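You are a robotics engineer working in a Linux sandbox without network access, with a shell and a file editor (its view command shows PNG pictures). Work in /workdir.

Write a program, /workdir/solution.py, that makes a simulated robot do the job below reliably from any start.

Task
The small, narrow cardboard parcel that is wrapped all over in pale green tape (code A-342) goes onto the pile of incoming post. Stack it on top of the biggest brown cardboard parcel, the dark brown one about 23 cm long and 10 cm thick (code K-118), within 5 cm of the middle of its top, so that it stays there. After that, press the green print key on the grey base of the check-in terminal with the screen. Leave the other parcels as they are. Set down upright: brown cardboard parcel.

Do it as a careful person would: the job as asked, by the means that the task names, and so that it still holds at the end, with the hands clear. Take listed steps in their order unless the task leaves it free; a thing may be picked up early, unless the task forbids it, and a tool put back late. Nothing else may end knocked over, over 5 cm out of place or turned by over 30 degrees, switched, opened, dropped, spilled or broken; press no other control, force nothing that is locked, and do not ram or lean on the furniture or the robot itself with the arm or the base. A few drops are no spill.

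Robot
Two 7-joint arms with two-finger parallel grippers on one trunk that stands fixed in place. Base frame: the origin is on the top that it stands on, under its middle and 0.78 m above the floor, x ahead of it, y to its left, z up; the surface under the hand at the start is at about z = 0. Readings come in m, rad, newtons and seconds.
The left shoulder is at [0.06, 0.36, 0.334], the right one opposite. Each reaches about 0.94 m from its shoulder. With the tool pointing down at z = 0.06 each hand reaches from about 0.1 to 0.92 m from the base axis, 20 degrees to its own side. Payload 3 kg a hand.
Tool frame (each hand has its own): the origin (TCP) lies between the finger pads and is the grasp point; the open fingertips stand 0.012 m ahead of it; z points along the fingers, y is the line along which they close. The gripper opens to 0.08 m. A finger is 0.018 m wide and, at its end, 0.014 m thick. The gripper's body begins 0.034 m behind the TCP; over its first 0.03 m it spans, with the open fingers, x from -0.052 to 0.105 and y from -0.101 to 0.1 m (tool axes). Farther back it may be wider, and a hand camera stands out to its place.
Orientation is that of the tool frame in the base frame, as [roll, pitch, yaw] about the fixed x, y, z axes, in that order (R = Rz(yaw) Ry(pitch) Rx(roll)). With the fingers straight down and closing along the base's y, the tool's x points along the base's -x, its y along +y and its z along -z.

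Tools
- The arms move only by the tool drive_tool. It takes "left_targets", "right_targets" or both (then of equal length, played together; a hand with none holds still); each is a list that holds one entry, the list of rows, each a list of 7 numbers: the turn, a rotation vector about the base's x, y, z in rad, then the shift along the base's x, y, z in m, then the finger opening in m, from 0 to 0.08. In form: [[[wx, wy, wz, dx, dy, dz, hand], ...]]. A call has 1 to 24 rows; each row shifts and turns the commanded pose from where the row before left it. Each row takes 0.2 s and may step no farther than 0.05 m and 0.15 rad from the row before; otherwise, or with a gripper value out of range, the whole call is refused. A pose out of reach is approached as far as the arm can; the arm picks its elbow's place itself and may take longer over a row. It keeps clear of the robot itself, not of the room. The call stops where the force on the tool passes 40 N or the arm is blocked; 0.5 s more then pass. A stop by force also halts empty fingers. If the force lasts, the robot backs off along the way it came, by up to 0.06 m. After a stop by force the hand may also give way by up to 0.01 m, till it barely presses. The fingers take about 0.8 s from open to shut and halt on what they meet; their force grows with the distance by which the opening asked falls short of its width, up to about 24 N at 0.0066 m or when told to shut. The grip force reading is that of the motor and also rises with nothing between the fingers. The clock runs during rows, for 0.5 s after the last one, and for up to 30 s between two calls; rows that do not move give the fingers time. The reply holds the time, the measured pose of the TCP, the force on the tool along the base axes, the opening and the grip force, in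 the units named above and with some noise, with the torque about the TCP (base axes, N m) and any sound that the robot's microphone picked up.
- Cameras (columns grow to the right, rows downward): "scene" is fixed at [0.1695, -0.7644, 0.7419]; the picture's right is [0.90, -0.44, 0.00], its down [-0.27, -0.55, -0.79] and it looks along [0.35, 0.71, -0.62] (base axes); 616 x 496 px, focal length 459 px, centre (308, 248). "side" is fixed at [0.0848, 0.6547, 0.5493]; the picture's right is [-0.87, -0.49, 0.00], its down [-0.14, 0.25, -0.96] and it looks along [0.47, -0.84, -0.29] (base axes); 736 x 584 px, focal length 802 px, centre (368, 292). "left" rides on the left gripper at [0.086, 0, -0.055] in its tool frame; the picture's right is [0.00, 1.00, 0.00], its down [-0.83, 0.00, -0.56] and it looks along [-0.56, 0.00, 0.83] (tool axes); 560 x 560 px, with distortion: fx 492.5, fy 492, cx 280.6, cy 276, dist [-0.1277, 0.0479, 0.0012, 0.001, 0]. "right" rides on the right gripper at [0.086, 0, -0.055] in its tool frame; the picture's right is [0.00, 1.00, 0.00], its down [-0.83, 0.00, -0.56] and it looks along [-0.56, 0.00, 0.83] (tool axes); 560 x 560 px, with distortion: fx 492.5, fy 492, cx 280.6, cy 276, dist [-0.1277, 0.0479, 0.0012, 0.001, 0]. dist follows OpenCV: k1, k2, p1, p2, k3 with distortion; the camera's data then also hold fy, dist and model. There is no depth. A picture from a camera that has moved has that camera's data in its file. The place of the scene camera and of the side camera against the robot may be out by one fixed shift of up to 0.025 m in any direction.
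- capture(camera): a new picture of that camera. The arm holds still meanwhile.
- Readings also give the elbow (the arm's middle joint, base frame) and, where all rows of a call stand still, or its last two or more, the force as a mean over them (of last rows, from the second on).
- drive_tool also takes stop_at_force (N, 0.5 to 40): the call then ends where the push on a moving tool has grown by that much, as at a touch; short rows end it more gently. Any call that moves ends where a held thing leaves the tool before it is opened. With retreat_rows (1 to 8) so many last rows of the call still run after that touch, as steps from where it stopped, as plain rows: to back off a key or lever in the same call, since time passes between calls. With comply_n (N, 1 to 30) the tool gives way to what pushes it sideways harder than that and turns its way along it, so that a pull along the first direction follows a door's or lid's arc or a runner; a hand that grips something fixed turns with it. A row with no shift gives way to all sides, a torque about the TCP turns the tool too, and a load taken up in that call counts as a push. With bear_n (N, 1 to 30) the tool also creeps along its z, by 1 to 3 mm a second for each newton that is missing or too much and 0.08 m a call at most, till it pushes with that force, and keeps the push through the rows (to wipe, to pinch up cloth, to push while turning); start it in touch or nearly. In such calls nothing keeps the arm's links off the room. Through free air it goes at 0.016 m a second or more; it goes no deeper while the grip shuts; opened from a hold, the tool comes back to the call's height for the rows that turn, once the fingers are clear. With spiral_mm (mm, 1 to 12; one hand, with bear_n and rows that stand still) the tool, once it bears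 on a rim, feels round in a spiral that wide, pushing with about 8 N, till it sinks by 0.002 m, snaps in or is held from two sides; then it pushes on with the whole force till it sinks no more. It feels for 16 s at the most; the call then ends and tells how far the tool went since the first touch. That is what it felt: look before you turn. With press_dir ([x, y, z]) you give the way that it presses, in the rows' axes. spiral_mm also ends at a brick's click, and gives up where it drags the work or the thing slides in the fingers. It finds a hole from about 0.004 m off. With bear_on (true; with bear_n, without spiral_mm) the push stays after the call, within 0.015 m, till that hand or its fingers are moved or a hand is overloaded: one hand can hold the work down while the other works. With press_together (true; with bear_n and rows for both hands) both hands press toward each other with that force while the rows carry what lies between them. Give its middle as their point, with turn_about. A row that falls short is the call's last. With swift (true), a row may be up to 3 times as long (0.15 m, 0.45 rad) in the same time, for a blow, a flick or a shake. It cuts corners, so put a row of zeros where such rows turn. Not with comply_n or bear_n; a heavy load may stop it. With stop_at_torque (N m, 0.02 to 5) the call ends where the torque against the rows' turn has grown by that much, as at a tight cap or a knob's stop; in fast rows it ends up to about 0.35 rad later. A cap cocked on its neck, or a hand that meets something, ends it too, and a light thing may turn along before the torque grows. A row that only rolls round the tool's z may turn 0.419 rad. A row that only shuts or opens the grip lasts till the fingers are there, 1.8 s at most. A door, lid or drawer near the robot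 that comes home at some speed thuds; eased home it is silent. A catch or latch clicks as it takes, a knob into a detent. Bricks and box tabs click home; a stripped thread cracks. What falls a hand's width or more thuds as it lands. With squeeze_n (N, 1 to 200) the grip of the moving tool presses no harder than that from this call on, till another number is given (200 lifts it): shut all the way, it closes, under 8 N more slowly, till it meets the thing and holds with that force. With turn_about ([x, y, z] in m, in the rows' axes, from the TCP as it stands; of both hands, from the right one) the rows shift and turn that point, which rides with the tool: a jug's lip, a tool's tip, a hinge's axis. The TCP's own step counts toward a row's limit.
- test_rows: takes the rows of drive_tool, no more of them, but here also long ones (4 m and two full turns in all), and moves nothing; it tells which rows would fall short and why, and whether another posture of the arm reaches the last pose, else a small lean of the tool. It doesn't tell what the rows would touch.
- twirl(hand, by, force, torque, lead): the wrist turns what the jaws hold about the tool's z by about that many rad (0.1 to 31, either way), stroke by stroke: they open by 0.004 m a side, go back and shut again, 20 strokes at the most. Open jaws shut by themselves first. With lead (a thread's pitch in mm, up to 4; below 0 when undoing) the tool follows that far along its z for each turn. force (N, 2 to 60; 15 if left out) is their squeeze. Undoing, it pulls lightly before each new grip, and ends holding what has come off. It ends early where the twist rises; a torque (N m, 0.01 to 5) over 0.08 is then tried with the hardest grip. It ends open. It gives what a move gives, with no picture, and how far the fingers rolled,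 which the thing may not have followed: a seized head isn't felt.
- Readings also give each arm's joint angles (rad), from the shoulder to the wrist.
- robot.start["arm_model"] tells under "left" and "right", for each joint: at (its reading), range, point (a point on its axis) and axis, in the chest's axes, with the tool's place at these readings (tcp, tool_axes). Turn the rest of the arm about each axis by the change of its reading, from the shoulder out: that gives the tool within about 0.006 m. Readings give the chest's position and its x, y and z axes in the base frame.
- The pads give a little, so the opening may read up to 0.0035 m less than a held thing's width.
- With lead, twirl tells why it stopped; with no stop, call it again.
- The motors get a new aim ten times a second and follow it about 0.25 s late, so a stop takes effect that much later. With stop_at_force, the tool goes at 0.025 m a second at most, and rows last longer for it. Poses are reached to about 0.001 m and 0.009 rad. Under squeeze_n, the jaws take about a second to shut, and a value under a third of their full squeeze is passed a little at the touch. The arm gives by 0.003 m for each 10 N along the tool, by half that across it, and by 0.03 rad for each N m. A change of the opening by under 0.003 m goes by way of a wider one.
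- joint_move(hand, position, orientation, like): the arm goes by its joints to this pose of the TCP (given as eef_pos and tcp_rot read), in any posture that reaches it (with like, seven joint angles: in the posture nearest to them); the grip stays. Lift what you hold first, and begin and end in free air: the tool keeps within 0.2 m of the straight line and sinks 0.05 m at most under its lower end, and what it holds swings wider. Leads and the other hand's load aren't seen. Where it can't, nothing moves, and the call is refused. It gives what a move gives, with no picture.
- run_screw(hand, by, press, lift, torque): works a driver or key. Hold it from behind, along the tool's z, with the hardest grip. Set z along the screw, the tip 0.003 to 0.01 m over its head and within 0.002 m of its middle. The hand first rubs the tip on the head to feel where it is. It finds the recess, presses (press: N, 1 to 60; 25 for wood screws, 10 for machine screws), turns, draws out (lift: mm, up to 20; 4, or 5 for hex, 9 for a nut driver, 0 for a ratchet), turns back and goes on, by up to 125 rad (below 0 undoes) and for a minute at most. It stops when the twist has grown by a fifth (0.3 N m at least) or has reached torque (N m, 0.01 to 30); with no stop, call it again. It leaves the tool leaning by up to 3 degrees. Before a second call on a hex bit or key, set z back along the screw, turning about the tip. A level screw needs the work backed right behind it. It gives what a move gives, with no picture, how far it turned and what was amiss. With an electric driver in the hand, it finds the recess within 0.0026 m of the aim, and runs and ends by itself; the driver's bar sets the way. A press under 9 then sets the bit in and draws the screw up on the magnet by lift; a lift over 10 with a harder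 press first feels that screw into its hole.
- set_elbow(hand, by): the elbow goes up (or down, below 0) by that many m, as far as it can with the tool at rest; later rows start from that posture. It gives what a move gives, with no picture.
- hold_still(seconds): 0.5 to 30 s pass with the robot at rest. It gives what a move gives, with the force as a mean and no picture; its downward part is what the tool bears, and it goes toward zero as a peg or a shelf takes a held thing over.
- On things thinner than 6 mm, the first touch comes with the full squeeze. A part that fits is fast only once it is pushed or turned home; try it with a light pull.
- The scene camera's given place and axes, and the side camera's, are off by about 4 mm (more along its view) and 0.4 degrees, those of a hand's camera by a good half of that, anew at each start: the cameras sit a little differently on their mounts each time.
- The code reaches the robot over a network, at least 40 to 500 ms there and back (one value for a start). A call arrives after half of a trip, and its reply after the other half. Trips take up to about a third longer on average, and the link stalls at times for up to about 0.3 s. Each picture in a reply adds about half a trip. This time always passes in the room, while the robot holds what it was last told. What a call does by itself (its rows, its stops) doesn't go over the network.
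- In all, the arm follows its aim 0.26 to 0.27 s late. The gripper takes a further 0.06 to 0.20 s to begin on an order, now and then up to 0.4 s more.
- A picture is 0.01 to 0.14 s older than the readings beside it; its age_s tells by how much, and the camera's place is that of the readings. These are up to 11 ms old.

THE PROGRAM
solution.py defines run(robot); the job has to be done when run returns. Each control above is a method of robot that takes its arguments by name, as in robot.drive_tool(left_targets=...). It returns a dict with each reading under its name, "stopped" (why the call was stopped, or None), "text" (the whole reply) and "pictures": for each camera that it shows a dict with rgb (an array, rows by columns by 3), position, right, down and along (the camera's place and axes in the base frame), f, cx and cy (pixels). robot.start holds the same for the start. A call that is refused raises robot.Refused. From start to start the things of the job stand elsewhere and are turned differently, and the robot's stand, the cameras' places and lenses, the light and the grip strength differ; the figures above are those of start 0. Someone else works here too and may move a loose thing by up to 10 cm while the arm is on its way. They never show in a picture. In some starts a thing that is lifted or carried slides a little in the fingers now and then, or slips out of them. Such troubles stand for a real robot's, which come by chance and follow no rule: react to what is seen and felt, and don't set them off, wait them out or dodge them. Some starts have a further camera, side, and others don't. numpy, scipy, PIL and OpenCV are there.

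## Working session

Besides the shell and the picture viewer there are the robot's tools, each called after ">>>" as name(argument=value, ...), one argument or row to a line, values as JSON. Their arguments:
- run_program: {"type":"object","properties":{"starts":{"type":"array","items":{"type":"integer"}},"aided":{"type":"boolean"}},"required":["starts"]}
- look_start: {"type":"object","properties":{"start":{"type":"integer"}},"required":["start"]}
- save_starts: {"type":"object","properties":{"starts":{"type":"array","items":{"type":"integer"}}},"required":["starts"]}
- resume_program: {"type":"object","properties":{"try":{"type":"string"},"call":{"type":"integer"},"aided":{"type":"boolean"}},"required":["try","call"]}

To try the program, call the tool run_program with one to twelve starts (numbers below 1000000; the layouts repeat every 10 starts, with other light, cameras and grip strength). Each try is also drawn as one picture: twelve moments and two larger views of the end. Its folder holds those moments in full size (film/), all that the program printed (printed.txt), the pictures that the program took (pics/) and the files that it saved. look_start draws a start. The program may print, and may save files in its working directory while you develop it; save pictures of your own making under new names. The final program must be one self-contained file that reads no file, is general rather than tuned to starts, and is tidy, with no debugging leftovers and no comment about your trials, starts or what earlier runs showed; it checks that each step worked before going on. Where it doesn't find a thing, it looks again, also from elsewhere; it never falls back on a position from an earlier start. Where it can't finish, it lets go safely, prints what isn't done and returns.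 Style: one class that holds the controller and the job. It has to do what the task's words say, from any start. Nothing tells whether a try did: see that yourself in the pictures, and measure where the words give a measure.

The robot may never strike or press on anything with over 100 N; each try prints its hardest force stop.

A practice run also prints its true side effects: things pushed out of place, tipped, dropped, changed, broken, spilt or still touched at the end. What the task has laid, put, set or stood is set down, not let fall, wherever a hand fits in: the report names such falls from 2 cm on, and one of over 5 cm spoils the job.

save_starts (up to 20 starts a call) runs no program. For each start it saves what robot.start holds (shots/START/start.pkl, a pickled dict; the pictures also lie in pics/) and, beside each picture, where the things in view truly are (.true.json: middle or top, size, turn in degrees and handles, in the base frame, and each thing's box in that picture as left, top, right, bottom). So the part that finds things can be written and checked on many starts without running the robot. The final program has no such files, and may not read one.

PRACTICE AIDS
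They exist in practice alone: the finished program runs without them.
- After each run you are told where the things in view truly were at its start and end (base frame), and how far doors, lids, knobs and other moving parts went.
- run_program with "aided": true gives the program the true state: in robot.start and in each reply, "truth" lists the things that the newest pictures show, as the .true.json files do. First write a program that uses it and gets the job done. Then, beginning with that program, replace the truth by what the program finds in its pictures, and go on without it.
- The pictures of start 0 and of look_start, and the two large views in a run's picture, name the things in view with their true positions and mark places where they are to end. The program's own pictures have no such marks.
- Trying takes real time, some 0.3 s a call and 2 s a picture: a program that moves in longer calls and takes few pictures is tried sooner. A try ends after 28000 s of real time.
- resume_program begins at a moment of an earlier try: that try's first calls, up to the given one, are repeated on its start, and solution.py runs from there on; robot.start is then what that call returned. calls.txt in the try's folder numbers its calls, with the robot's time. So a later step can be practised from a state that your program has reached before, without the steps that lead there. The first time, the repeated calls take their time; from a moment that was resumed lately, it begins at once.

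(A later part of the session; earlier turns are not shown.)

>>> run_program(
  starts=[200,201,202,203,204,205,206,207,208,209,310,311],
)

```text
start 200: the program ran to its end; ended at 114 s after 88 calls; force stops 0; side effects: none; picture: runs/028_start200/film.png
truly, at the start (base frame, m): cardboard parcel middle [0.32, -0.404, 0.036], turned -75.0 degrees; cardboard parcel middle [0.607, 0.177, 0.196], turned -105.0 degrees; print key middle [0.532, -0.195, 0.049], slid to -0.0 (shut 0.0, open 0.003); large padded mailer middle [0.584, 0.204, 0.122], turned -95.0 degrees; padded mailer middle [0.609, 0.172, 0.118], turned -95.0 degrees; parcel terminal plug middle [0.77, -0.43, 0.16], turned -90.0 degrees; printer lid middle [0.639, -0.52, 0.085], turned to -0.0 degrees (shut 0.0, open 105.0); feed key middle [0.555, -0.55, 0.08], slid to -0.0 (shut 0.0, open 0.003); dark mailing bag middle [0.52, 0.256, 0.087], turned -74.0 degrees; cardboard parcel middle [0.702, 0.065, 0.056], turned -86.0 degrees; mode dial middle [0.548, -0.312, 0.054], turned to -40.0 degrees (shut -40.0, open 40.0); cardboard parcel middle [0.702, 0.305, 0.056], turned -98.0 degrees; cardboard parcel middle [0.589, 0.256, 0.035], turned -76.0 degrees; undo key middle [0.532, -0.242, 0.049], slid to -0.0 (shut 0.0, open 0.003); label printer middle [0.61, -0.52, 0.039], turned -90.0 degrees
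truly, at the end (base frame, m): cardboard parcel middle [0.609, 0.174, 0.273], turned 75.0 degrees; cardboard parcel middle [0.607, 0.177, 0.196], turned -105.0 degrees; print key middle [0.532, -0.195, 0.049], slid to -0.0 (shut 0.0, open 0.003); large padded mailer middle [0.584, 0.204, 0.122], turned -95.0 degrees; padded mailer middle [0.609, 0.172, 0.118], turned -95.0 degrees; dark mailing bag middle [0.52, 0.256, 0.087], turned -74.0 degrees
truly, parts that move: print key slides from 0 (shut) to 3 (open) mm: -0 at the start, -0 to 3 on the way, -0 at the end; printer lid turns from 0 (shut) to 105 (open) degrees: -0 at the start, -0 to -0 on the way, -0 at the end; feed key slides from 0 (shut) to 3 (open) mm: -0 at the start, -0 to -0 on the way, -0 at the end; mode dial turns from -40 (shut) to 40 (open) degrees: -40 at the start, -40 to -40 on the way, -40 at the end; undo key slides from 0 (shut) to 3 (open) mm: -0 at the start, -0 to -0 on the way, -0 at the end; terminal power switch turns from -12 (shut) to 12 (open) degrees: 12 at the start, 12 to 12 on the way, 12 at the end
Done: the green parcel stands on the brown one and the print key was pressed.

start 201: the program ran to its end; ended at 151 s after 111 calls; force stops 0; side effects: none; picture: runs/028_start201/film.png
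truly, at the start (base frame, m): cardboard parcel middle [0.234, -0.271, 0.036], turned -159.0 degrees; cardboard parcel middle [0.607, 0.227, 0.196], turned -105.0 degrees; print key middle [0.532, -0.145, 0.049], slid to -0.0 (shut 0.0, open 0.003); large padded mailer middle [0.584, 0.254, 0.122], turned -95.0 degrees; padded mailer middle [0.609, 0.222, 0.118], turned -95.0 degrees; dark mailing bag middle [0.52, 0.306, 0.087], turned -74.0 degrees; cardboard parcel middle [0.702, 0.115, 0.056], turned -86.0 degrees; parcel terminal plug middle [0.77, -0.38, 0.16], turned -90.0 degrees; scanner plug middle [0.635, -0.085, 0.069], turned -90.0 degrees; printer lid middle [0.639, -0.47, 0.085], turned to -0.0 degrees (shut 0.0, open 105.0); feed key middle [0.555, -0.5, 0.08], slid to -0.0 (shut 0.0, open 0.003); cardboard parcel middle [0.442, 0.318, 0.04], turned -65.0 degrees; padded mailer middle [0.446, 0.21, 0.007], turned -118.0 degrees
truly, at the end (base frame, m): cardboard parcel middle [0.603, 0.225, 0.274], turned -105.0 degrees; cardboard parcel middle [0.607, 0.227, 0.196], turned -106.0 degrees; print key middle [0.532, -0.145, 0.049], slid to -0.0 (shut 0.0, open 0.003); large padded mailer middle [0.584, 0.254, 0.122], turned -95.0 degrees; padded mailer middle [0.609, 0.222, 0.118], turned -95.0 degrees; dark mailing bag middle [0.52, 0.306, 0.087], turned -74.0 degrees
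truly, parts that move: print key slides from 0 (shut) to 3 (open) mm: -0 at the start, -0 to 3 on the way, -0 at the end; printer lid turns from 0 (shut) to 105 (open) degrees: -0 at the start, -0 to -0 on the way, -0 at the end; feed key slides from 0 (shut) to 3 (open) mm: -0 at the start, -0 to -0 on the way, -0 at the end; mode dial turns from -40 (shut) to 40 (open) degrees: -40 at the start, -40 to -40 on the way, -40 at the end; undo key slides from 0 (shut) to 3 (open) mm: -0 at the start, -0 to -0 on the way, -0 at the end; terminal power switch turns from -12 (shut) to 12 (open) degrees: 12 at the start, 12 to 12 on the way, 12 at the end
Done: the green parcel stands on the brown one and the print key was pressed.

start 202: the program ran to its end; ended at 118 s after 70 calls; force stops 0; side effects: none; picture: runs/028_start202/film.png
truly, at the start (base frame, m): cardboard parcel middle [0.26, -0.291, 0.036], turned 102.0 degrees; cardboard parcel middle [0.607, 0.227, 0.196], turned -105.0 degrees; print key middle [0.532, -0.145, 0.049], slid to -0.0 (shut 0.0, open 0.003); large padded mailer middle [0.584, 0.254, 0.122], turned -95.0 degrees; padded mailer middle [0.609, 0.222, 0.118], turned -95.0 degrees; cardboard parcel middle [0.702, 0.115, 0.056], turned -86.0 degrees; dark mailing bag middle [0.52, 0.306, 0.087], turned -74.0 degrees; mode dial middle [0.548, -0.262, 0.054], turned to -40.0 degrees (shut -40.0, open 40.0); scanner plug middle [0.635, -0.085, 0.069], turned -90.0 degrees; undo key middle [0.532, -0.192, 0.049], slid to -0.0 (shut 0.0, open 0.003); parcel terminal plug middle [0.77, -0.38, 0.16], turned -90.0 degrees; terminal power switch middle [0.536, -0.08, 0.048], turned to 12.0 degrees (shut -12.0, open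 12.0); cardboard parcel middle [0.589, 0.306, 0.035], turned -76.0 degrees
truly, at the end (base frame, m): cardboard parcel middle [0.606, 0.222, 0.273], turned -105.0 degrees; cardboard parcel middle [0.607, 0.227, 0.196], turned -105.0 degrees; print key middle [0.532, -0.145, 0.049], slid to -0.0 (shut 0.0, open 0.003); large padded mailer middle [0.584, 0.254, 0.122], turned -95.0 degrees; padded mailer middle [0.609, 0.222, 0.118], turned -95.0 degrees; dark mailing bag middle [0.52, 0.306, 0.087], turned -74.0 degrees
truly, parts that move: print key slides from 0 (shut) to 3 (open) mm: -0 at the start, -0 to 3 on the way, -0 at the end; mode dial turns from -40 (shut) to 40 (open) degrees: -40 at the start, -40 to -40 on the way, -40 at the end; undo key slides from 0 (shut) to 3 (open) mm: -0 at the start, -0 to -0 on the way, -0 at the end; terminal power switch turns from -12 (shut) to 12 (open) degrees: 12 at the start, 12 to 12 on the way, 12 at the end; feed key slides from 0 (shut) to 3 (open) mm: -0 at the start, -0 to -0 on the way, -0 at the end; printer lid turns from 0 (shut) to 105 (open) degrees: -0 at the start, -0 to -0 on the way, -0 at the end; parcel scale tare button slides from 0 (shut) to 2 (open) mm: -0 at the start, -0 to -0 on the way, -0 at the end
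Done: the green parcel stands on the brown one and the print key was pressed.

start 203: the program ran to its end; ended at 95 s after 62 calls; force stops 0; side effects: none; picture: runs/028_start203/film.png
truly, at the start (base frame, m): cardboard parcel middle [0.327, -0.303, 0.036], turned -102.0 degrees; cardboard parcel middle [0.607, 0.227, 0.196], turned -105.0 degrees; print key middle [0.532, -0.145, 0.049], slid to -0.0 (shut 0.0, open 0.003); large padded mailer middle [0.584, 0.254, 0.122], turned -95.0 degrees; padded mailer middle [0.609, 0.222, 0.118], turned -95.0 degrees; dark mailing bag middle [0.52, 0.306, 0.087], turned -74.0 degrees
truly, at the end (base frame, m): cardboard parcel middle [0.603, 0.224, 0.273], turned -105.0 degrees; cardboard parcel middle [0.607, 0.227, 0.196], turned -105.0 degrees; print key middle [0.532, -0.145, 0.049], slid to -0.0 (shut 0.0, open 0.003); large padded mailer middle [0.584, 0.254, 0.122], turned -95.0 degrees; padded mailer middle [0.609, 0.222, 0.118], turned -95.0 degrees; dark mailing bag middle [0.52, 0.306, 0.087], turned -74.0 degrees
truly, parts that move: print key slides from 0 (shut) to 3 (open) mm: -0 at the start, -0 to 3 on the way, -0 at the end; mode dial turns from -40 (shut) to 40 (open) degrees: -40 at the start, -40 to -40 on the way, -40 at the end; undo key slides from 0 (shut) to 3 (open) mm: -0 at the start, -0 to -0 on the way, -0 at the end; terminal power switch turns from -12 (shut) to 12 (open) degrees: 12 at the start, 12 to 12 on the way, 12 at the end; feed key slides from 0 (shut) to 3 (open) mm: -0 at the start, -0 to -0 on the way, -0 at the end; printer lid turns from 0 (shut) to 105 (open) degrees: -0 at the start, -0 to -0 on the way, -0 at the end
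Done: the green parcel stands on the brown one and the print key was pressed.

start 204: the program ran to its end; ended at 99 s after 62 calls; force stops 0; side effects: none; picture: runs/028_start204/film.png
truly, at the start (base frame, m): cardboard parcel middle [0.34, -0.271, 0.036], turned -141.0 degrees; cardboard parcel middle [0.607, 0.227, 0.196], turned -105.0 degrees; print key middle [0.532, -0.145, 0.049], slid to -0.0 (shut 0.0, open 0.003); large padded mailer middle [0.584, 0.254, 0.122], turned -95.0 degrees; padded mailer middle [0.609, 0.222, 0.118], turned -95.0 degrees; dark mailing bag middle [0.52, 0.306, 0.087], turned -74.0 degrees; cardboard parcel middle [0.702, 0.115, 0.056], turned -86.0 degrees; cardboard parcel middle [0.589, 0.306, 0.035], turned -76.0 degrees; cardboard parcel middle [0.442, 0.317, 0.04], turned -65.0 degrees
truly, at the end (base frame, m): cardboard parcel middle [0.606, 0.227, 0.274], turned -106.0 degrees; cardboard parcel middle [0.607, 0.227, 0.196], turned -105.0 degrees; print key middle [0.532, -0.145, 0.049], slid to -0.0 (shut 0.0, open 0.003); large padded mailer middle [0.584, 0.254, 0.122], turned -95.0 degrees; padded mailer middle [0.609, 0.222, 0.118], turned -95.0 degrees; dark mailing bag middle [0.52, 0.306, 0.087], turned -74.0 degrees
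truly, parts that move: print key slides from 0 (shut) to 3 (open) mm: -0 at the start, -0 to 3 on the way, -0 at the end; mode dial turns from -40 (shut) to 40 (open) degrees: -40 at the start, -40 to -40 on the way, -40 at the end; terminal power switch turns from -12 (shut) to 12 (open) degrees: 12 at the start, 12 to 12 on the way, 12 at the end; undo key slides from 0 (shut) to 3 (open) mm: -0 at the start, -0 to -0 on the way, -0 at the end; feed key slides from 0 (shut) to 3 (open) mm: -0 at the start, -0 to -0 on the way, -0 at the end; printer lid turns from 0 (shut) to 105 (open) degrees: -0 at the start, -0 to -0 on the way, -0 at the end
Done: the green parcel stands on the brown one and the print key was pressed.

start 205: the program ran to its end; ended at 102 s after 56 calls; force stops 0; side effects: none; picture: runs/028_start205/film.png
truly, at the start (base frame, m): cardboard parcel middle [0.313, -0.379, 0.036], turned -157.0 degrees; cardboard parcel middle [0.607, 0.227, 0.196], turned -105.0 degrees; print key middle [0.532, -0.145, 0.049], slid to -0.0 (shut 0.0, open 0.003); large padded mailer middle [0.584, 0.254, 0.122], turned -95.0 degrees; padded mailer middle [0.609, 0.222, 0.118], turned -95.0 degrees; parcel terminal plug middle [0.77, -0.38, 0.16], turned -90.0 degrees; dark mailing bag middle [0.52, 0.306, 0.087], turned -74.0 degrees; feed key middle [0.555, -0.5, 0.08], slid to -0.0 (shut 0.0, open 0.003); cardboard parcel middle [0.702, 0.115, 0.056], turned -86.0 degrees; mode dial middle [0.548, -0.262, 0.054], turned to -40.0 degrees (shut -40.0, open 40.0); printer lid middle [0.639, -0.47, 0.085], turned to -0.0 degrees (shut 0.0, open 105.0)
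truly, at the end (base frame, m): cardboard parcel middle [0.606, 0.222, 0.273], turned -105.0 degrees; cardboard parcel middle [0.607, 0.227, 0.196], turned -105.0 degrees; print key middle [0.532, -0.145, 0.049], slid to -0.0 (shut 0.0, open 0.003); large padded mailer middle [0.584, 0.254, 0.122], turned -95.0 degrees; padded mailer middle [0.609, 0.222, 0.118], turned -95.0 degrees; dark mailing bag middle [0.52, 0.306, 0.087], turned -74.0 degrees
truly, parts that move: print key slides from 0 (shut) to 3 (open) mm: -0 at the start, -0 to 3 on the way, -0 at the end; feed key slides from 0 (shut) to 3 (open) mm: -0 at the start, -0 to -0 on the way, -0 at the end; mode dial turns from -40 (shut) to 40 (open) degrees: -40 at the start, -40 to -40 on the way, -40 at the end; printer lid turns from 0 (shut) to 105 (open) degrees: -0 at the start, -0 to -0 on the way, -0 at the end; undo key slides from 0 (shut) to 3 (open) mm: -0 at the start, -0 to -0 on the way, -0 at the end; terminal power switch turns from -12 (shut) to 12 (open) degrees: 12 at the start, 12 to 12 on the way, 12 at the end; parcel scale tare button slides from 0 (shut) to 2 (open) mm: -0 at the start, -0 to -0 on the way, -0 at the end
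Done: the green parcel stands on the brown one and the print key was pressed.

start 206: the program ran to its end; ended at 92 s after 55 calls; force stops 0; side effects: none; picture: runs/028_start206/film.png
truly, at the start (base frame, m): cardboard parcel middle [0.324, -0.219, 0.036], turned 9.0 degrees; cardboard parcel middle [0.607, 0.227, 0.196], turned -105.0 degrees; print key middle [0.532, -0.145, 0.049], slid to -0.0 (shut 0.0, open 0.003); large padded mailer middle [0.584, 0.254, 0.122], turned -95.0 degrees; padded mailer middle [0.609, 0.222, 0.118], turned -95.0 degrees; cardboard parcel middle [0.702, 0.115, 0.056], turned -86.0 degrees; dark mailing bag middle [0.52, 0.306, 0.087], turned -74.0 degrees; parcel terminal plug middle [0.77, -0.38, 0.16], turned -90.0 degrees; cardboard parcel middle [0.702, 0.355, 0.056], turned -98.0 degrees; cardboard parcel middle [0.589, 0.306, 0.035], turned -76.0 degrees; scanner plug middle [0.635, -0.085, 0.069], turned -90.0 degrees
truly, at the end (base frame, m): cardboard parcel middle [0.607, 0.222, 0.273], turned 74.0 degrees; cardboard parcel middle [0.607, 0.227, 0.196], turned -105.0 degrees; print key middle [0.532, -0.145, 0.049], slid to -0.0 (shut 0.0, open 0.003); large padded mailer middle [0.584, 0.254, 0.122], turned -95.0 degrees; padded mailer middle [0.609, 0.222, 0.118], turned -95.0 degrees; dark mailing bag middle [0.52, 0.306, 0.087], turned -74.0 degrees
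truly, parts that move: print key slides from 0 (shut) to 3 (open) mm: -0 at the start, -0 to 3 on the way, -0 at the end; mode dial turns from -40 (shut) to 40 (open) degrees: -40 at the start, -40 to -40 on the way, -40 at the end; undo key slides from 0 (shut) to 3 (open) mm: -0 at the start, -0 to -0 on the way, -0 at the end; terminal power switch turns from -12 (shut) to 12 (open) degrees: 12 at the start, 12 to 12 on the way, 12 at the end; feed key slides from 0 (shut) to 3 (open) mm: -0 at the start, -0 to -0 on the way, -0 at the end; printer lid turns from 0 (shut) to 105 (open) degrees: -0 at the start, -0 to -0 on the way, -0 at the end
Done: the green parcel stands on the brown one and the print key was pressed.

start 207: the program ran to its end; ended at 134 s after 92 calls; force stops 0; side effects: none; picture: runs/028_start207/film.png
truly, at the start (base frame, m): cardboard parcel middle [0.285, -0.417, 0.036], turned 138.0 degrees; cardboard parcel middle [0.607, 0.227, 0.196], turned -105.0 degrees; print key middle [0.532, -0.145, 0.049], slid to -0.0 (shut 0.0, open 0.003); large padded mailer middle [0.584, 0.254, 0.122], turned -95.0 degrees; padded mailer middle [0.609, 0.222, 0.118], turned -95.0 degrees; parcel terminal plug middle [0.77, -0.38, 0.16], turned -90.0 degrees; feed key middle [0.555, -0.5, 0.08], slid to -0.0 (shut 0.0, open 0.003); printer lid middle [0.639, -0.47, 0.085], turned to -0.0 degrees (shut 0.0, open 105.0); dark mailing bag middle [0.52, 0.306, 0.087], turned -74.0 degrees; label printer plug middle [0.77, -0.62, 0.16], turned -90.0 degrees; terminal power switch middle [0.536, -0.08, 0.048], turned to 12.0 degrees (shut -12.0, open 12.0); scanner plug middle [0.635, -0.085, 0.069], turned -90.0 degrees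; label printer middle [0.61, -0.47, 0.039], turned -90.0 degrees; cardboard parcel middle [0.702, 0.115, 0.056], turned -86.0 degrees; mode dial middle [0.548, -0.262, 0.054], turned to -40.0 degrees (shut -40.0, open 40.0)
truly, at the end (base frame, m): cardboard parcel middle [0.6, 0.229, 0.274], turned -105.0 degrees; cardboard parcel middle [0.607, 0.227, 0.196], turned -106.0 degrees; print key middle [0.532, -0.145, 0.049], slid to -0.0 (shut 0.0, open 0.003); large padded mailer middle [0.584, 0.254, 0.122], turned -95.0 degrees; padded mailer middle [0.609, 0.222, 0.118], turned -95.0 degrees; dark mailing bag middle [0.52, 0.306, 0.087], turned -74.0 degrees; rubber stamp middle [0.31, -0.91, 0.129], turned -80.0 degrees
truly, parts that move: print key slides from 0 (shut) to 3 (open) mm: -0 at the start, -0 to 3 on the way, -0 at the end; feed key slides from 0 (shut) to 3 (open) mm: -0 at the start, -0 to -0 on the way, -0 at the end; printer lid turns from 0 (shut) to 105 (open) degrees: -0 at the start, -0 to -0 on the way, -0 at the end; terminal power switch turns from -12 (shut) to 12 (open) degrees: 12 at the start, 12 to 12 on the way, 12 at the end; mode dial turns from -40 (shut) to 40 (open) degrees: -40 at the start, -40 to -40 on the way, -40 at the end; undo key slides from 0 (shut) to 3 (open) mm: -0 at the start, -0 to -0 on the way, -0 at the end; parcel scale tare button slides from 0 (shut) to 2 (open) mm: -0 at the start, -0 to -0 on the way, -0 at the end
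Done: the green parcel stands on the brown one and the print key was pressed.

start 208: the program ran to its end; ended at 104 s after 56 calls; force stops 0; side effects: none; picture: runs/028_start208/film.png
truly, at the start (base frame, m): cardboard parcel middle [0.216, -0.212, 0.036], turned -166.0 degrees; cardboard parcel middle [0.607, 0.277, 0.196], turned -105.0 degrees; print key middle [0.532, -0.095, 0.049], slid to -0.0 (shut 0.0, open 0.003); large padded mailer middle [0.584, 0.304, 0.122], turned -95.0 degrees; padded mailer middle [0.609, 0.272, 0.118], turned -95.0 degrees; dark mailing bag middle [0.52, 0.356, 0.087], turned -74.0 degrees; parcel terminal plug middle [0.77, -0.33, 0.16], turned -90.0 degrees; cardboard parcel middle [0.702, 0.165, 0.056], turned -86.0 degrees; cardboard parcel middle [0.589, 0.356, 0.035], turned -76.0 degrees; printer lid middle [0.639, -0.42, 0.085], turned to -0.0 degrees (shut 0.0, open 105.0); feed key middle [0.555, -0.45, 0.08], slid to -0.0 (shut 0.0, open 0.003); scanner plug middle [0.635, -0.035, 0.069], turned -90.0 degrees
truly, at the end (base frame, m): cardboard parcel middle [0.605, 0.271, 0.273], turned -105.0 degrees; cardboard parcel middle [0.607, 0.277, 0.196], turned -105.0 degrees; print key middle [0.532, -0.095, 0.049], slid to -0.0 (shut 0.0, open 0.003); large padded mailer middle [0.584, 0.304, 0.122], turned -95.0 degrees; padded mailer middle [0.609, 0.272, 0.118], turned -95.0 degrees; rubber stamp middle [0.31, -0.86, 0.129], turned -80.0 degrees; dark mailing bag middle [0.52, 0.356, 0.087], turned -74.0 degrees
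truly, parts that move: print key slides from 0 (shut) to 3 (open) mm: -0 at the start, -0 to 3 on the way, -0 at the end; printer lid turns from 0 (shut) to 105 (open) degrees: -0 at the start, -0 to -0 on the way, -0 at the end; feed key slides from 0 (shut) to 3 (open) mm: -0 at the start, -0 to -0 on the way, -0 at the end; mode dial turns from -40 (shut) to 40 (open) degrees: -40 at the start, -40 to -40 on the way, -40 at the end; terminal power switch turns from -12 (shut) to 12 (open) degrees: 12 at the start, 12 to 12 on the way, 12 at the end; undo key slides from 0 (shut) to 3 (open) mm: -0 at the start, -0 to -0 on the way, -0 at the end
Done: the green parcel stands on the brown one and the print key was pressed.

start 209: the program ran to its end; ended at 88 s after 55 calls; force stops 0; side effects: none; picture: runs/028_start209/film.png
truly, at the start (base frame, m): cardboard parcel middle [0.296, -0.291, 0.036], turned -124.0 degrees; cardboard parcel middle [0.607, 0.227, 0.196], turned -105.0 degrees; print key middle [0.532, -0.145, 0.049], slid to -0.0 (shut 0.0, open 0.003); large padded mailer middle [0.584, 0.254, 0.122], turned -95.0 degrees; padded mailer middle [0.609, 0.222, 0.118], turned -95.0 degrees; parcel terminal plug middle [0.77, -0.38, 0.16], turned -90.0 degrees; dark mailing bag middle [0.52, 0.306, 0.087], turned -74.0 degrees
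truly, at the end (base frame, m): cardboard parcel middle [0.604, 0.227, 0.274], turned -105.0 degrees; cardboard parcel middle [0.607, 0.227, 0.196], turned -105.0 degrees; print key middle [0.532, -0.145, 0.049], slid to -0.0 (shut 0.0, open 0.003); large padded mailer middle [0.584, 0.254, 0.122], turned -95.0 degrees; padded mailer middle [0.609, 0.222, 0.118], turned -95.0 degrees; dark mailing bag middle [0.52, 0.306, 0.087], turned -74.0 degrees
truly, parts that move: print key slides from 0 (shut) to 3 (open) mm: -0 at the start, -0 to 3 on the way, -0 at the end; mode dial turns from -40 (shut) to 40 (open) degrees: -40 at the start, -40 to -40 on the way, -40 at the end; undo key slides from 0 (shut) to 3 (open) mm: -0 at the start, -0 to -0 on the way, -0 at the end; terminal power switch turns from -12 (shut) to 12 (open) degrees: 12 at the start, 12 to 12 on the way, 12 at the end; feed key slides from 0 (shut) to 3 (open) mm: -0 at the start, -0 to -0 on the way, -0 at the end; printer lid turns from 0 (shut) to 105 (open) degrees: -0 at the start, -0 to -0 on the way, -0 at the end
Done: the green parcel stands on the brown one and the print key was pressed.

start 310: the program ran to its end; ended at 114 s after 82 calls; force stops 0; side effects: none; picture: runs/028_start310/film.png
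truly, at the start (base frame, m): cardboard parcel middle [0.32, -0.404, 0.036], turned -75.0 degrees; cardboard parcel middle [0.607, 0.177, 0.196], turned -105.0 degrees; print key middle [0.532, -0.195, 0.049], slid to -0.0 (shut 0.0, open 0.003); parcel terminal plug middle [0.77, -0.43, 0.16], turned -90.0 degrees; feed key middle [0.555, -0.55, 0.08], slid to -0.0 (shut 0.0, open 0.003); printer lid middle [0.639, -0.52, 0.085], turned to -0.0 degrees (shut 0.0, open 105.0); mode dial middle [0.548, -0.312, 0.054], turned to -40.0 degrees (shut -40.0, open 40.0); large padded mailer middle [0.584, 0.204, 0.122], turned -95.0 degrees; padded mailer middle [0.609, 0.172, 0.118], turned -95.0 degrees; label printer middle [0.61, -0.52, 0.039], turned -90.0 degrees; undo key middle [0.532, -0.242, 0.049], slid to -0.0 (shut 0.0, open 0.003)
truly, at the end (base frame, m): cardboard parcel middle [0.602, 0.177, 0.274], turned -105.0 degrees; cardboard parcel middle [0.607, 0.177, 0.196], turned -106.0 degrees; print key middle [0.532, -0.195, 0.049], slid to -0.0 (shut 0.0, open 0.003); large padded mailer middle [0.584, 0.204, 0.122], turned -95.0 degrees; padded mailer middle [0.609, 0.172, 0.118], turned -95.0 degrees; dark mailing bag middle [0.52, 0.256, 0.087], turned -74.0 degrees
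truly, parts that move: print key slides from 0 (shut) to 3 (open) mm: -0 at the start, -0 to 3 on the way, -0 at the end; feed key slides from 0 (shut) to 3 (open) mm: -0 at the start, -0 to -0 on the way, -0 at the end; printer lid turns from 0 (shut) to 105 (open) degrees: -0 at the start, -0 to -0 on the way, -0 at the end; mode dial turns from -40 (shut) to 40 (open) degrees: -40 at the start, -40 to -40 on the way, -40 at the end; undo key slides from 0 (shut) to 3 (open) mm: -0 at the start, -0 to -0 on the way, -0 at the end; terminal power switch turns from -12 (shut) to 12 (open) degrees: 12 at the start, 12 to 12 on the way, 12 at the end
Done: the green parcel stands on the brown one and the print key was pressed.

start 311: the program ran to its end; ended at 197 s after 267 calls; force stops 0; side effects: none; picture: runs/028_start311/film.png
truly, at the start (base frame, m): cardboard parcel middle [0.234, -0.271, 0.036], turned -159.0 degrees; cardboard parcel middle [0.607, 0.227, 0.196], turned -105.0 degrees; print key middle [0.532, -0.145, 0.049], slid to -0.0 (shut 0.0, open 0.003); large padded mailer middle [0.584, 0.254, 0.122], turned -95.0 degrees; padded mailer middle [0.609, 0.222, 0.118], turned -95.0 degrees; dark mailing bag middle [0.52, 0.306, 0.087], turned -74.0 degrees
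truly, at the end (base frame, m): cardboard parcel middle [0.601, 0.228, 0.274], turned -106.0 degrees; cardboard parcel middle [0.607, 0.227, 0.196], turned -105.0 degrees; print key middle [0.532, -0.145, 0.049], slid to -0.0 (shut 0.0, open 0.003); large padded mailer middle [0.584, 0.254, 0.122], turned -95.0 degrees; padded mailer middle [0.609, 0.222, 0.118], turned -95.0 degrees; dark mailing bag middle [0.52, 0.306, 0.087], turned -74.0 degrees
truly, parts that move: print key slides from 0 (shut) to 3 (open) mm: -0 at the start, -0 to 3 on the way, -0 at the end; mode dial turns from -40 (shut) to 40 (open) degrees: -40 at the start, -40 to -40 on the way, -40 at the end; undo key slides from 0 (shut) to 3 (open) mm: -0 at the start, -0 to -0 on the way, -0 at the end; terminal power switch turns from -12 (shut) to 12 (open) degrees: 12 at the start, 12 to 12 on the way, 12 at the end; feed key slides from 0 (shut) to 3 (open) mm: -0 at the start, -0 to -0 on the way, -0 at the end; printer lid turns from 0 (shut) to 105 (open) degrees: -0 at the start, -0 to -0 on the way, -0 at the end; parcel scale tare button slides from 0 (shut) to 2 (open) mm: -0 at the start, -0 to -0 on the way, -0 at the end
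Done: the green parcel stands on the brown one and the print key was pressed.
```

```bash
cd /workdir; md5sum solution.py dev/job.py; wc -l solution.py; ls runs | tail -20; ls runs/028_start311 runs/028_start311/film
```

```text
bae3b4594e9c0505ae62306615eedf18  solution.py
bae3b4594e9c0505ae62306615eedf18  dev/job.py
814 solution.py
025_start128
026_start20
027_start62
027_start63
027_start65
027_start67
027_start68
027_start69
028_start200
028_start201
028_start202
028_start203
028_start204
028_start205
028_start206
028_start207
028_start208
028_start209
028_start310
028_start311
runs/028_start311:
calls.txt
film
film.png
pics
printed.txt
solution.py

runs/028_start311/film:
00_0s.png
01_19s.png
02_29s.png
03_47s.png
04_57s.png
05_76s.png
06_89s.png
07_108s.png
08_122s.png
09_152s.png
10_171s.png
11_197s.png
```

```bash
cd /workdir; sed -n 1,420p solution.py
```

```text
"""Stack the green-taped parcel on the big brown parcel, then press the print key."""
from contextlib import suppress
from itertools import product
from types import SimpleNamespace

import cv2
import numpy as np
from numpy.linalg import norm
from scipy.optimize import least_squares
from scipy.spatial import ConvexHull
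from scipy.spatial.transform import Rotation

UP = np.array([0.0, 0.0, 1.0])
FINGERS_DOWN = Rotation.from_euler("y", np.pi)
CORNERS = np.array(list(product((-0.5, 0.5), repeat=3)))

# The things: length, width and height in m.
GREEN = np.array([0.135, 0.067, 0.071])
GREEN_CAP = np.array([0.133, 0.065, 0.010])     # its top, where the tape looks palest
GREEN_ROLLED = np.array([0.134, 0.068, 0.068])  # on whichever long face it lies
BROWN = np.array([0.228, 0.163, 0.080])
KEY_SIDE = 0.023

# The robot. A pose is x, y, z of the TCP, the heading that the hand's camera faces,
# the lean of the fingers toward that heading, and their bank toward its left.
OTHER = {"left": "right", "right": "left"}
SHOULDER = {"left": np.array([0.06, 0.36]), "right": np.array([0.06, -0.36])}
MID_WRIST = {"left": -np.pi / 4, "right": np.pi / 4}    # middle of the wrist's turn, from the arm's line
OPEN, SHUT = 0.08, 0.0
FINGERTIP = 0.012
HOVER, NEAR = (0.15, 0.03), (0.06, 0.0)                 # a hand looks from so far back, and toward its camera
ROLL, ROLL_HEADING = 0.9, -3.5                          # banked so far, a parcel on its side tips onto its base
DRAG = 0.08                                             # how far the parcel is drawn over the desk at a time
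HAND_POINTS = np.array([*product((-0.04, 0, 0.04), (-0.1, -0.06, 0.06, 0.1), [-0.034]),      # in the tool frame: palm,
                        *product((0.08, 0.105), (-0.03, 0, 0.03), [-0.034]),                 # camera
                        *product((-0.07, 0.07), (-0.07, 0.07), [-0.38])])                    # and wrist, on its way in
PARK = {"left": np.array([0.42, 0.25, 0.50, 0.0, -0.2, 0.0]), "right": np.array([0.33, -0.78, 0.55, 1.3, 0.0, 0.0])}
GATE = {"left": np.array([0.35, -0.04, 0.42]), "right": np.array([0.40, -0.36, 0.46])}
SHARED_SPOT = np.array([0.32, -0.24, 0.0])              # both hands can grasp here, at any heading
LEANS = (0.0, -0.3, 0.3, -0.5, 0.5)
GRASP_OFFSETS = (0.0, -0.025, 0.025, -0.05, 0.05)       # along the parcel, from its middle
TOUCH_OFFSETS = (0.0, -0.045, 0.045, -0.09, 0.09)
LOOKOUTS = {
    "right": np.array([[0.42, -0.30, 0.47, 0.0, -0.55, 0.0], [0.34, -0.14, 0.50, 0.3, -0.55, 0.0],
                       [0.38, -0.48, 0.52, 0.0, -0.55, 0.0], [0.48, -0.22, 0.50, 0.0, -0.30, 0.0]]),
    "left": np.array([[0.45, 0.17, 0.50, 0.0, -0.20, 0.0], [0.42, 0.30, 0.55, 0.0, -0.45, 0.0],
                      [0.34, 0.04, 0.52, -0.3, -0.55, 0.0], [0.45, 0.42, 0.55, 0.0, -0.20, 0.0]]),
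}


# ---------------------------------------------------------------- geometry

def level(angle):
    """The level unit vector at an angle from the base's x."""
    return np.array([np.cos(angle), np.sin(angle), 0.0])


def wrap(angle, period=2 * np.pi):
    return (angle + period / 2) % period - period / 2


def pose_at(point, heading, lean, bank=0.0):
    return np.array([*point, heading, lean, bank], float)


def shifted(pose, shift):
    return pose + np.array([*shift, 0.0, 0.0, 0.0])


def attitude(pose):
    return Rotation.from_euler("ZYX", pose[3:] * [1, -1, 1]) * FINGERS_DOWN


def pose_of(point, turn, near_heading):
    """The pose of a tool with this attitude."""
    heading, pitch, bank = (turn * FINGERS_DOWN.inv()).as_euler("ZYX")
    return pose_at(point, near_heading + wrap(heading - near_heading), -pitch, bank)


def backed_off(pose, distance, toward_camera=0.0):
    """The pose drawn back along the fingers."""
    return shifted(pose, attitude(pose).apply([toward_camera, 0.0, -distance]))


def wrist_turn(hand, point, heading):
    """The heading as the hand's wrist can take it at a point, and how far that is from the arm's line."""
    away = point[:2] - SHOULDER[hand]
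    line = np.arctan2(away[1], away[0])
    turn = MID_WRIST[hand] + wrap(heading - line - MID_WRIST[hand])
    return line + turn, abs(turn)


def box_corners(box, size):
    """The corners of a box of this size that hangs from the top of a fitted box."""
    return box.top + ((CORNERS - UP / 2) * size) @ box.turn.T


def is_aslant(box):
    return box.turn[2, 2] < np.cos(0.12)


def apart(one, other):
    """How far the ends of two sightings of a parcel lie from each other; along its length it counts less."""
    along, across = (one.top - other.top) @ np.array([level(one.yaw), level(one.yaw + np.pi / 2)]).T
    return np.hypot(0.4 * along, across) + abs(wrap(one.yaw - other.yaw, np.pi)) * one.size[0] / 2


def camera_axes(pic):
    return np.array([pic["right"], pic["down"], pic["along"]], float)


def lens(pic):
    matrix = np.array([[pic["f"], 0, pic["cx"]], [0, pic.get("fy", pic["f"]), pic["cy"]], [0, 0, 1.0]])
    return matrix, np.array(pic.get("dist", np.zeros(5)), float)


def undistort(pic, pixels):
    """Pixels as points of the plane 1 m ahead of the camera."""
    return cv2.undistortPoints(np.asarray(pixels, float).reshape(-1, 1, 2), *lens(pic))[:, 0]


def rays(pic, flat):
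    return np.column_stack([flat, np.ones(len(flat))]) @ camera_axes(pic)


def at_height(pic, flat, z):
    """Where the rays through these undistorted points pass the height z."""
    ray = rays(pic, flat)
    return pic["position"] + ray * ((z - pic["position"][2]) / np.minimum(ray[:, 2], -0.05))[:, None]


def to_pixels(pic, points):
    local = (np.reshape(points, (-1, 3)) - pic["position"]) @ camera_axes(pic).T
    local[:, 2] = np.maximum(local[:, 2], 0.01)
    pixels = cv2.projectPoints(local, np.zeros(3), np.zeros(3), *lens(pic))[0][:, 0]
    return np.clip(np.round(pixels), -5000, 5000).astype(np.int32)


def crossing(sightings):
    """The point nearest to the rays of these sightings, and how far the worst ray passes from it."""
    across = [np.eye(3) - np.outer(s.ray, s.ray) / (s.ray @ s.ray) for s in sightings]
    weights = [a * s.side ** 2 for a, s in zip(across, sightings)]
    point = np.linalg.solve(sum(weights), sum(w @ s.eye for w, s in zip(weights, sightings)))
    return point, max(norm(a @ (point - s.eye)) for a, s in zip(across, sightings))


# ------------------------------------------------------------------ vision

def colours(pic):
    """Per pixel: log ratios of green to red and of green to blue, and brightness.

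    The open fingers, in the picture's lower corners, are the grey that takes out the camera's colour cast.
    """
    rgb = cv2.GaussianBlur(pic["rgb"].astype(np.float32), (0, 0), 1.2) + 4
    fingers = np.concatenate([rgb[-110:-10, :20], rgb[-110:-10, -20:]]).reshape(-1, 3)
    fingers = fingers[fingers[:, 1] >= np.median(fingers[:, 1])]
    red, green, blue = cv2.split(rgb / np.median(fingers / fingers[:, 1:2], axis=0))
    return np.log(green / red), np.log(green / blue), green


def disc(size):
    return cv2.getStructuringElement(cv2.MORPH_ELLIPSE, (size, size))


def blobs(mask, least, smooth=5):
    """The connected parts of a mask with at least so many pixels, biggest first."""
    mask = cv2.morphologyEx(mask.astype(np.uint8), cv2.MORPH_OPEN, disc(smooth))
    _, labels, stats, _ = cv2.connectedComponentsWithStats(mask, connectivity=4)
    areas = stats[1:, cv2.CC_STAT_AREA]
    return [labels == i + 1 for i in np.argsort(-areas) if areas[i] >= least]


def filled_hull(pic, pixels):
    mask = np.zeros(pic["rgb"].shape[:2], np.uint8)
    return cv2.fillConvexPoly(mask, cv2.convexHull(pixels), 1) > 0


def grown(mask, size):
    return cv2.dilate(mask.astype(np.uint8), disc(size)) > 0


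def outline(pic, blob, hidden=None):
    """A blob's hull, undistorted. Its edge is the part that runs along the blob, in plain view."""
    hull = filled_hull(pic, cv2.findNonZero(blob.astype(np.uint8)))
    contours, _ = cv2.findContours(hull.astype(np.uint8), cv2.RETR_EXTERNAL, cv2.CHAIN_APPROX_NONE)
    pixels = contours[0][::max(1, len(contours[0]) // 160), 0]
    trusted = grown(blob, 11) if hidden is None else grown(blob, 11) & ~grown(hidden, 5)
    in_frame = np.all((pixels > 2) & (pixels < np.array(blob.shape[::-1]) - 3), axis=1)
    real = trusted[pixels[:, 1], pixels[:, 0]] & in_frame
    flat = undistort(pic, pixels)
    return SimpleNamespace(pic=pic, flat=flat, edge=flat[real], share=real.mean(), area=hull.sum())


def green_outlines(pic):
    """Outlines of the patches that have the colour of the pale green tape; glare may cut through them."""
    by_red, by_blue, light = colours(pic)
    green = by_red + by_blue
    found = []
    for core in blobs((by_red > -0.04) & (by_red < 0.2) & (green > 0.22) & (green < 0.44) & (light > 45), 400)[:3]:
        usual = np.median(light[core])
        tape = (by_red > np.median(by_red[core]) - 0.14) & (green > 0.15) & (by_blue > 0.09) & (light > 0.55 * usual)
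        glare = grown(light > 245, 31) & (light > usual)
        joined = next((part for part in blobs(tape | glare, 400) if (part & core).any()), core)
        parts = blobs(tape & joined, 200, smooth=3)
        if parts:
            found.append(outline(pic, np.any(parts, axis=0)))
    return [shape for shape in found if shape.share > 0.5]


def khaki_outlines(pic):
    """Outlines of the patches that have any colour of the green parcel, from its khaki sides to its pale top."""
    by_red, by_blue, _ = colours(pic)
    khaki = (by_red + by_blue > 0.09) & (by_blue - by_red < 0.68) & (by_red < 0.2)
    khaki = cv2.morphologyEx(khaki.astype(np.uint8), cv2.MORPH_OPEN, disc(5))
    found = [outline(pic, part) for part in blobs(cv2.morphologyEx(khaki, cv2.MORPH_CLOSE, disc(7)), 1500, 11)[:5]]
    return [shape for shape in found if shape.share > 0.6]


def brown_outlines(pic, corners=None):
    """Outlines of the patches of dark brown cardboard, biggest first; a box at these corners hides some."""
    by_red, by_blue, light = colours(pic)
    warmth = (by_blue - by_red) / 2
    card = (warmth > 0.13) & (warmth < 0.48) & (by_red + by_blue > 0.06) & (by_red < -0.02) & (light < 100)
    card = cv2.morphologyEx(card.astype(np.uint8), cv2.MORPH_CLOSE, disc(5)) > 0
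    hidden = np.zeros_like(card) if corners is None else filled_hull(pic, to_pixels(pic, corners))
    parts = [part & ~hidden for part in blobs(card | hidden, 3000, smooth=7)[:3]]
    found = [outline(pic, part, hidden) for part in parts if part.sum() > 3000]
    return [shape for shape in found if shape.share > 0.45]


def outline_gaps(shape, corners):
    """How far (m) each point of an outline's edge lies outside the silhouette of a box."""
    local = (corners - shape.pic["position"]) @ camera_axes(shape.pic).T
    depth = np.maximum(local[:, 2], 0.01)
    sides = ConvexHull(local[:, :2] / depth[:, None]).equations
    return (shape.edge @ sides[:, :2].T + sides[:, 2]).max(axis=1) * depth.mean()


def fit_box(shapes, guess, size, slack, height_slack=0.02, tilt_slack=0.02):
    """The pose of a roughly level box whose silhouette follows the outlines."""
    def turn(p):
        return Rotation.from_euler("xyz", p[3:6]).as_matrix()

    def corners(p):
        return p[:3] + (CORNERS * (size + p[6:])) @ turn(p).T

    def gaps(p):
        return np.concatenate([outline_gaps(shape, corners(p)) for shape in shapes])

    def residuals(p):
        misses = gaps(p) / slack
        return np.concatenate([misses / (1 + misses ** 2) ** 0.25, (p - first) / spread])

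    first = np.array([*(guess.top - UP * size[2] / 2), 0, 0, guess.yaw, 0, 0, 0])
    spread = np.array([0.05, 0.05, height_slack, tilt_slack, tilt_slack, 0.5, *np.full(3, 0.006 * size[0])])
    p = least_squares(residuals, first, x_scale=[1, 1, 1, 10, 10, 10, 1, 1, 1], max_nfev=40).x
    filled = min(s.area / (filled_hull(s.pic, to_pixels(s.pic, corners(p))).sum() + 1) for s in shapes)
    return SimpleNamespace(top=p[:3] + turn(p)[:, 2] * (size[2] + p[8]) / 2, yaw=p[5], turn=turn(p), size=size + p[6:],
                           misfit=np.percentile(np.abs(gaps(p)), 70), filled=filled, shapes=shapes, fallen=False)


def rough_box(shape, size, height=None):
    """A first top and yaw for a level box; without a height, from the outline's apparent size."""
    def spread(z):
        points = at_height(shape.pic, shape.flat, z)[:, :2].astype(np.float32)
        middle, sides, angle = cv2.minAreaRect(points)
        return middle, sides, np.radians(angle + 90 * (sides[1] > sides[0]))

    if height is None:
        eye = shape.pic["position"][2]
        scale = np.sqrt(size[0] * size[1] / max(np.prod(spread(0.0)[1]), 1e-6))
        height = np.clip(eye * (1 - scale), 0.0, eye - 0.05)
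    middle, _, yaw = spread(height)
    return SimpleNamespace(top=np.array([*middle, height]), yaw=yaw)


def best_box(boxes, tolerance):
    """The box that follows its outlines best, among those that they fill and that stand at a likely height."""
    likely = [box for box in boxes if box.misfit < tolerance and box.filled > 0.6 and 0.05 < box.top[2] < 0.4]
    return min(likely, key=lambda box: box.misfit, default=None)


def see_cap(pic, before=None):
    """The green parcel by its pale top, if it stands upright; before is where it was just seen."""
    shapes = green_outlines(pic)
    if before:
        box = best_box([fit_box([shape], before, GREEN_CAP, 0.0015, 0.0001) for shape in shapes], 0.003)
        if box:
            return box
    boxes = []
    for shape in shapes:
        box = fit_box([shape], rough_box(shape, GREEN_CAP), GREEN_CAP, 0.0015)
        if abs(box.top[2] - GREEN[2]) < 0.04:           # it stands on the desk, so its height is known
            box = fit_box([shape], rough_box(shape, GREEN_CAP, GREEN[2]), GREEN_CAP, 0.0015, 0.0001)
        boxes.append(box)
    return best_box(boxes, 0.004)


def see_body(pic, near):
    """The green parcel by its whole silhouette, near a place. If it has fallen over, its top is to its left."""
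    boxes = []
    for shape in khaki_outlines(pic):
        box = fit_box([shape], rough_box(shape, GREEN_ROLLED, GREEN_ROLLED[2]), GREEN_ROLLED, 0.002, 0.002)
        if box.misfit > 0.0013:                         # it doesn't lie flat on the desk
            box = fit_box([shape], rough_box(shape, GREEN_ROLLED + 0.02), GREEN_ROLLED, 0.002, 0.05, 0.2)
        if box.filled > 0.85 and box.top[2] < 0.25 and box.turn[2, 2] > 0.7 and norm((box.top - near)[:2]) < 0.55:
            boxes.append(box)
    box = best_box(boxes, 0.0018)
    if box:
        by_red, by_blue, _ = colours(pic)
        grid = np.array([(*place, 0.0) for place in product(np.linspace(-0.8, 0.8, 33), repeat=2)])
        columns, rows = np.clip(to_pixels(pic, box.top + grid * box.size @ box.turn.T), 0, min(by_red.shape) - 1).T
        khaki = by_red[rows, columns] < -0.07
        pale = ~khaki & ((by_red + by_blue)[rows, columns] > 0.12)
        box.fallen = khaki[np.abs(grid).max(axis=1) < 0.36].mean() > 0.25
        # All that is pale lies toward its top. If nothing pale shows, the top faces away from the camera.
        if np.mean(pale * grid[:, 1]) < 0.02 * (pic["position"] - box.top) @ box.turn[:, 1]:
            box.yaw, box.turn = box.yaw + np.pi, box.turn * [-1, -1, 1]
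    return box


def see_green(pic, near=None, before=None):
    """The green parcel. If it has fallen over or lies aslant, it is only found near a given place."""
    cap, body = see_cap(pic, before), None if near is None else see_body(pic, near)
    if cap and body and norm((cap.top - body.top)[:2]) < 0.08 and (body.fallen or is_aslant(body)):
        return body
    return cap or body


def see_brown(pic, hidden=None, before=None):
    """The big brown parcel, if the picture shows it. If it was seen before, only near there and as high."""
    for shape in brown_outlines(pic, hidden):
        if before:
            box = fit_box([shape], before, BROWN, 0.003, 0.001)
        else:
            box = fit_box([shape], rough_box(shape, BROWN), BROWN, 0.003)
        if best_box([box], 0.006) and not (before and norm(box.top - before.top) > 0.13):
            return box
    return None


def bare_desk(pic, parcel):
    """The picture with a mask of where it shows the wood of the desk or the green parcel."""
    by_red, by_blue, _ = colours(pic)
    bare = (by_blue - by_red > 0.66) | filled_hull(pic, to_pixels(pic, box_corners(parcel, GREEN + 0.02)))
    return SimpleNamespace(pic=pic, bare=cv2.morphologyEx(bare.astype(np.uint8), cv2.MORPH_CLOSE, disc(5)) > 0)


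def clutter(desk, points):
    """The share of the points behind which something else than bare desk was seen; unseen ones count half."""
    columns, rows = to_pixels(desk.pic, points).T
    seen = (rows >= 0) & (rows < desk.bare.shape[0]) & (columns >= 0) & (columns < desk.bare.shape[1])
    return (np.sum(~desk.bare[rows[seen], columns[seen]]) + np.sum(~seen) / 2) / len(points)


def crowding(desk, pose):
    """How much of a hand in this pose is over something else than bare desk."""
    return clutter(desk, np.minimum(pose[:3] + attitude(pose).apply(HAND_POINTS), [np.inf, np.inf, 0.1]))


def key_sightings(pic):
    """Rays to the dull green patches that stand on a grey ground, biggest first."""
    by_red, by_blue, light = colours(pic)
    green = by_red + by_blue
    found = []
    for patch in blobs((by_red > 0.15) & (green > 0.32) & (by_blue > 0.06) & (light > 25), 120, smooth=3):
        ring = grown(patch, 21) & ~grown(patch, 9)
        grey = (np.abs(green[ring]) < 0.2) & (light[ring] > np.median(light[patch]))
        if grey.mean() > 0.55 and outline(pic, patch).share > 0.95:
            rows, columns = np.nonzero(patch)
            ray = rays(pic, undistort(pic, [[columns.mean(), rows.mean()]]))[0]
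            side = np.sqrt(patch.sum()) / pic["f"]
            eye = np.array(pic["position"], float)
            found.append(SimpleNamespace(eye=eye, ray=ray, side=side, point=eye + ray * KEY_SIDE / side))
    return found


# ----------------------------------------------------------------- the job

class ParcelJob:
    """Drives the two arms and does the job. A step that can't be done raises RuntimeError."""

    def __init__(self, robot):
        self.robot = robot
        self.now = robot.start                          # the newest readings
        self.opening = {hand: OPEN for hand in OTHER}
        self.aim = dict.fromkeys(OTHER, np.zeros(6))    # the pose that each hand was last told
        self.aim_at_rest(*OTHER)
        self.brown = None
        self.desk = None
        self.last_place = None                          # where the green parcel was last seen or held
        self.stacked = self.pressed = False
        self.spent = []                                 # poses at the parcel that gave no hold of it
        self.side_aim = {hand: 0.0 for hand in OTHER}   # a correction along the fingers' closing line

    # ---- moving

    def measured(self, hand):
        """The hand's pose by the newest readings."""
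        turn = Rotation.from_euler("xyz", self.now[hand + "_tcp_rot"])
        return pose_of(self.now[hand + "_eef_pos"], turn, self.aim[hand][3])

    def aim_at_rest(self, *hands):
        """Take the poses where the hands stand as their aims, as the robot does after a stop."""
        self.aim.update({hand: self.measured(hand) for hand in hands})

    def path(self, hand, goals, step, turn):
        """Poses from the hand's aim through the goals, at most a step and a turn apart."""
        poses = [self.aim[hand]]
        for goal in goals:
            way = goal - poses[-1]
            count = int(np.ceil(max(norm(way[:3]) / step, norm(way[3:]) / turn, 0.1)))
            poses.extend(np.linspace(poses[-1], goal, count + 1)[1:])
        return poses[1:]

    def targets(self, hand, poses):
        """The argument of drive_tool that takes the hand through these poses."""
        rows = [[*(attitude(pose) * attitude(last).inv()).as_rotvec(), *(pose - last)[:3], self.opening[hand]]
                for last, pose in zip([self.aim[hand], *poses], poses)]
        return {hand + "_targets": [np.round(rows, 6).tolist()]}
```

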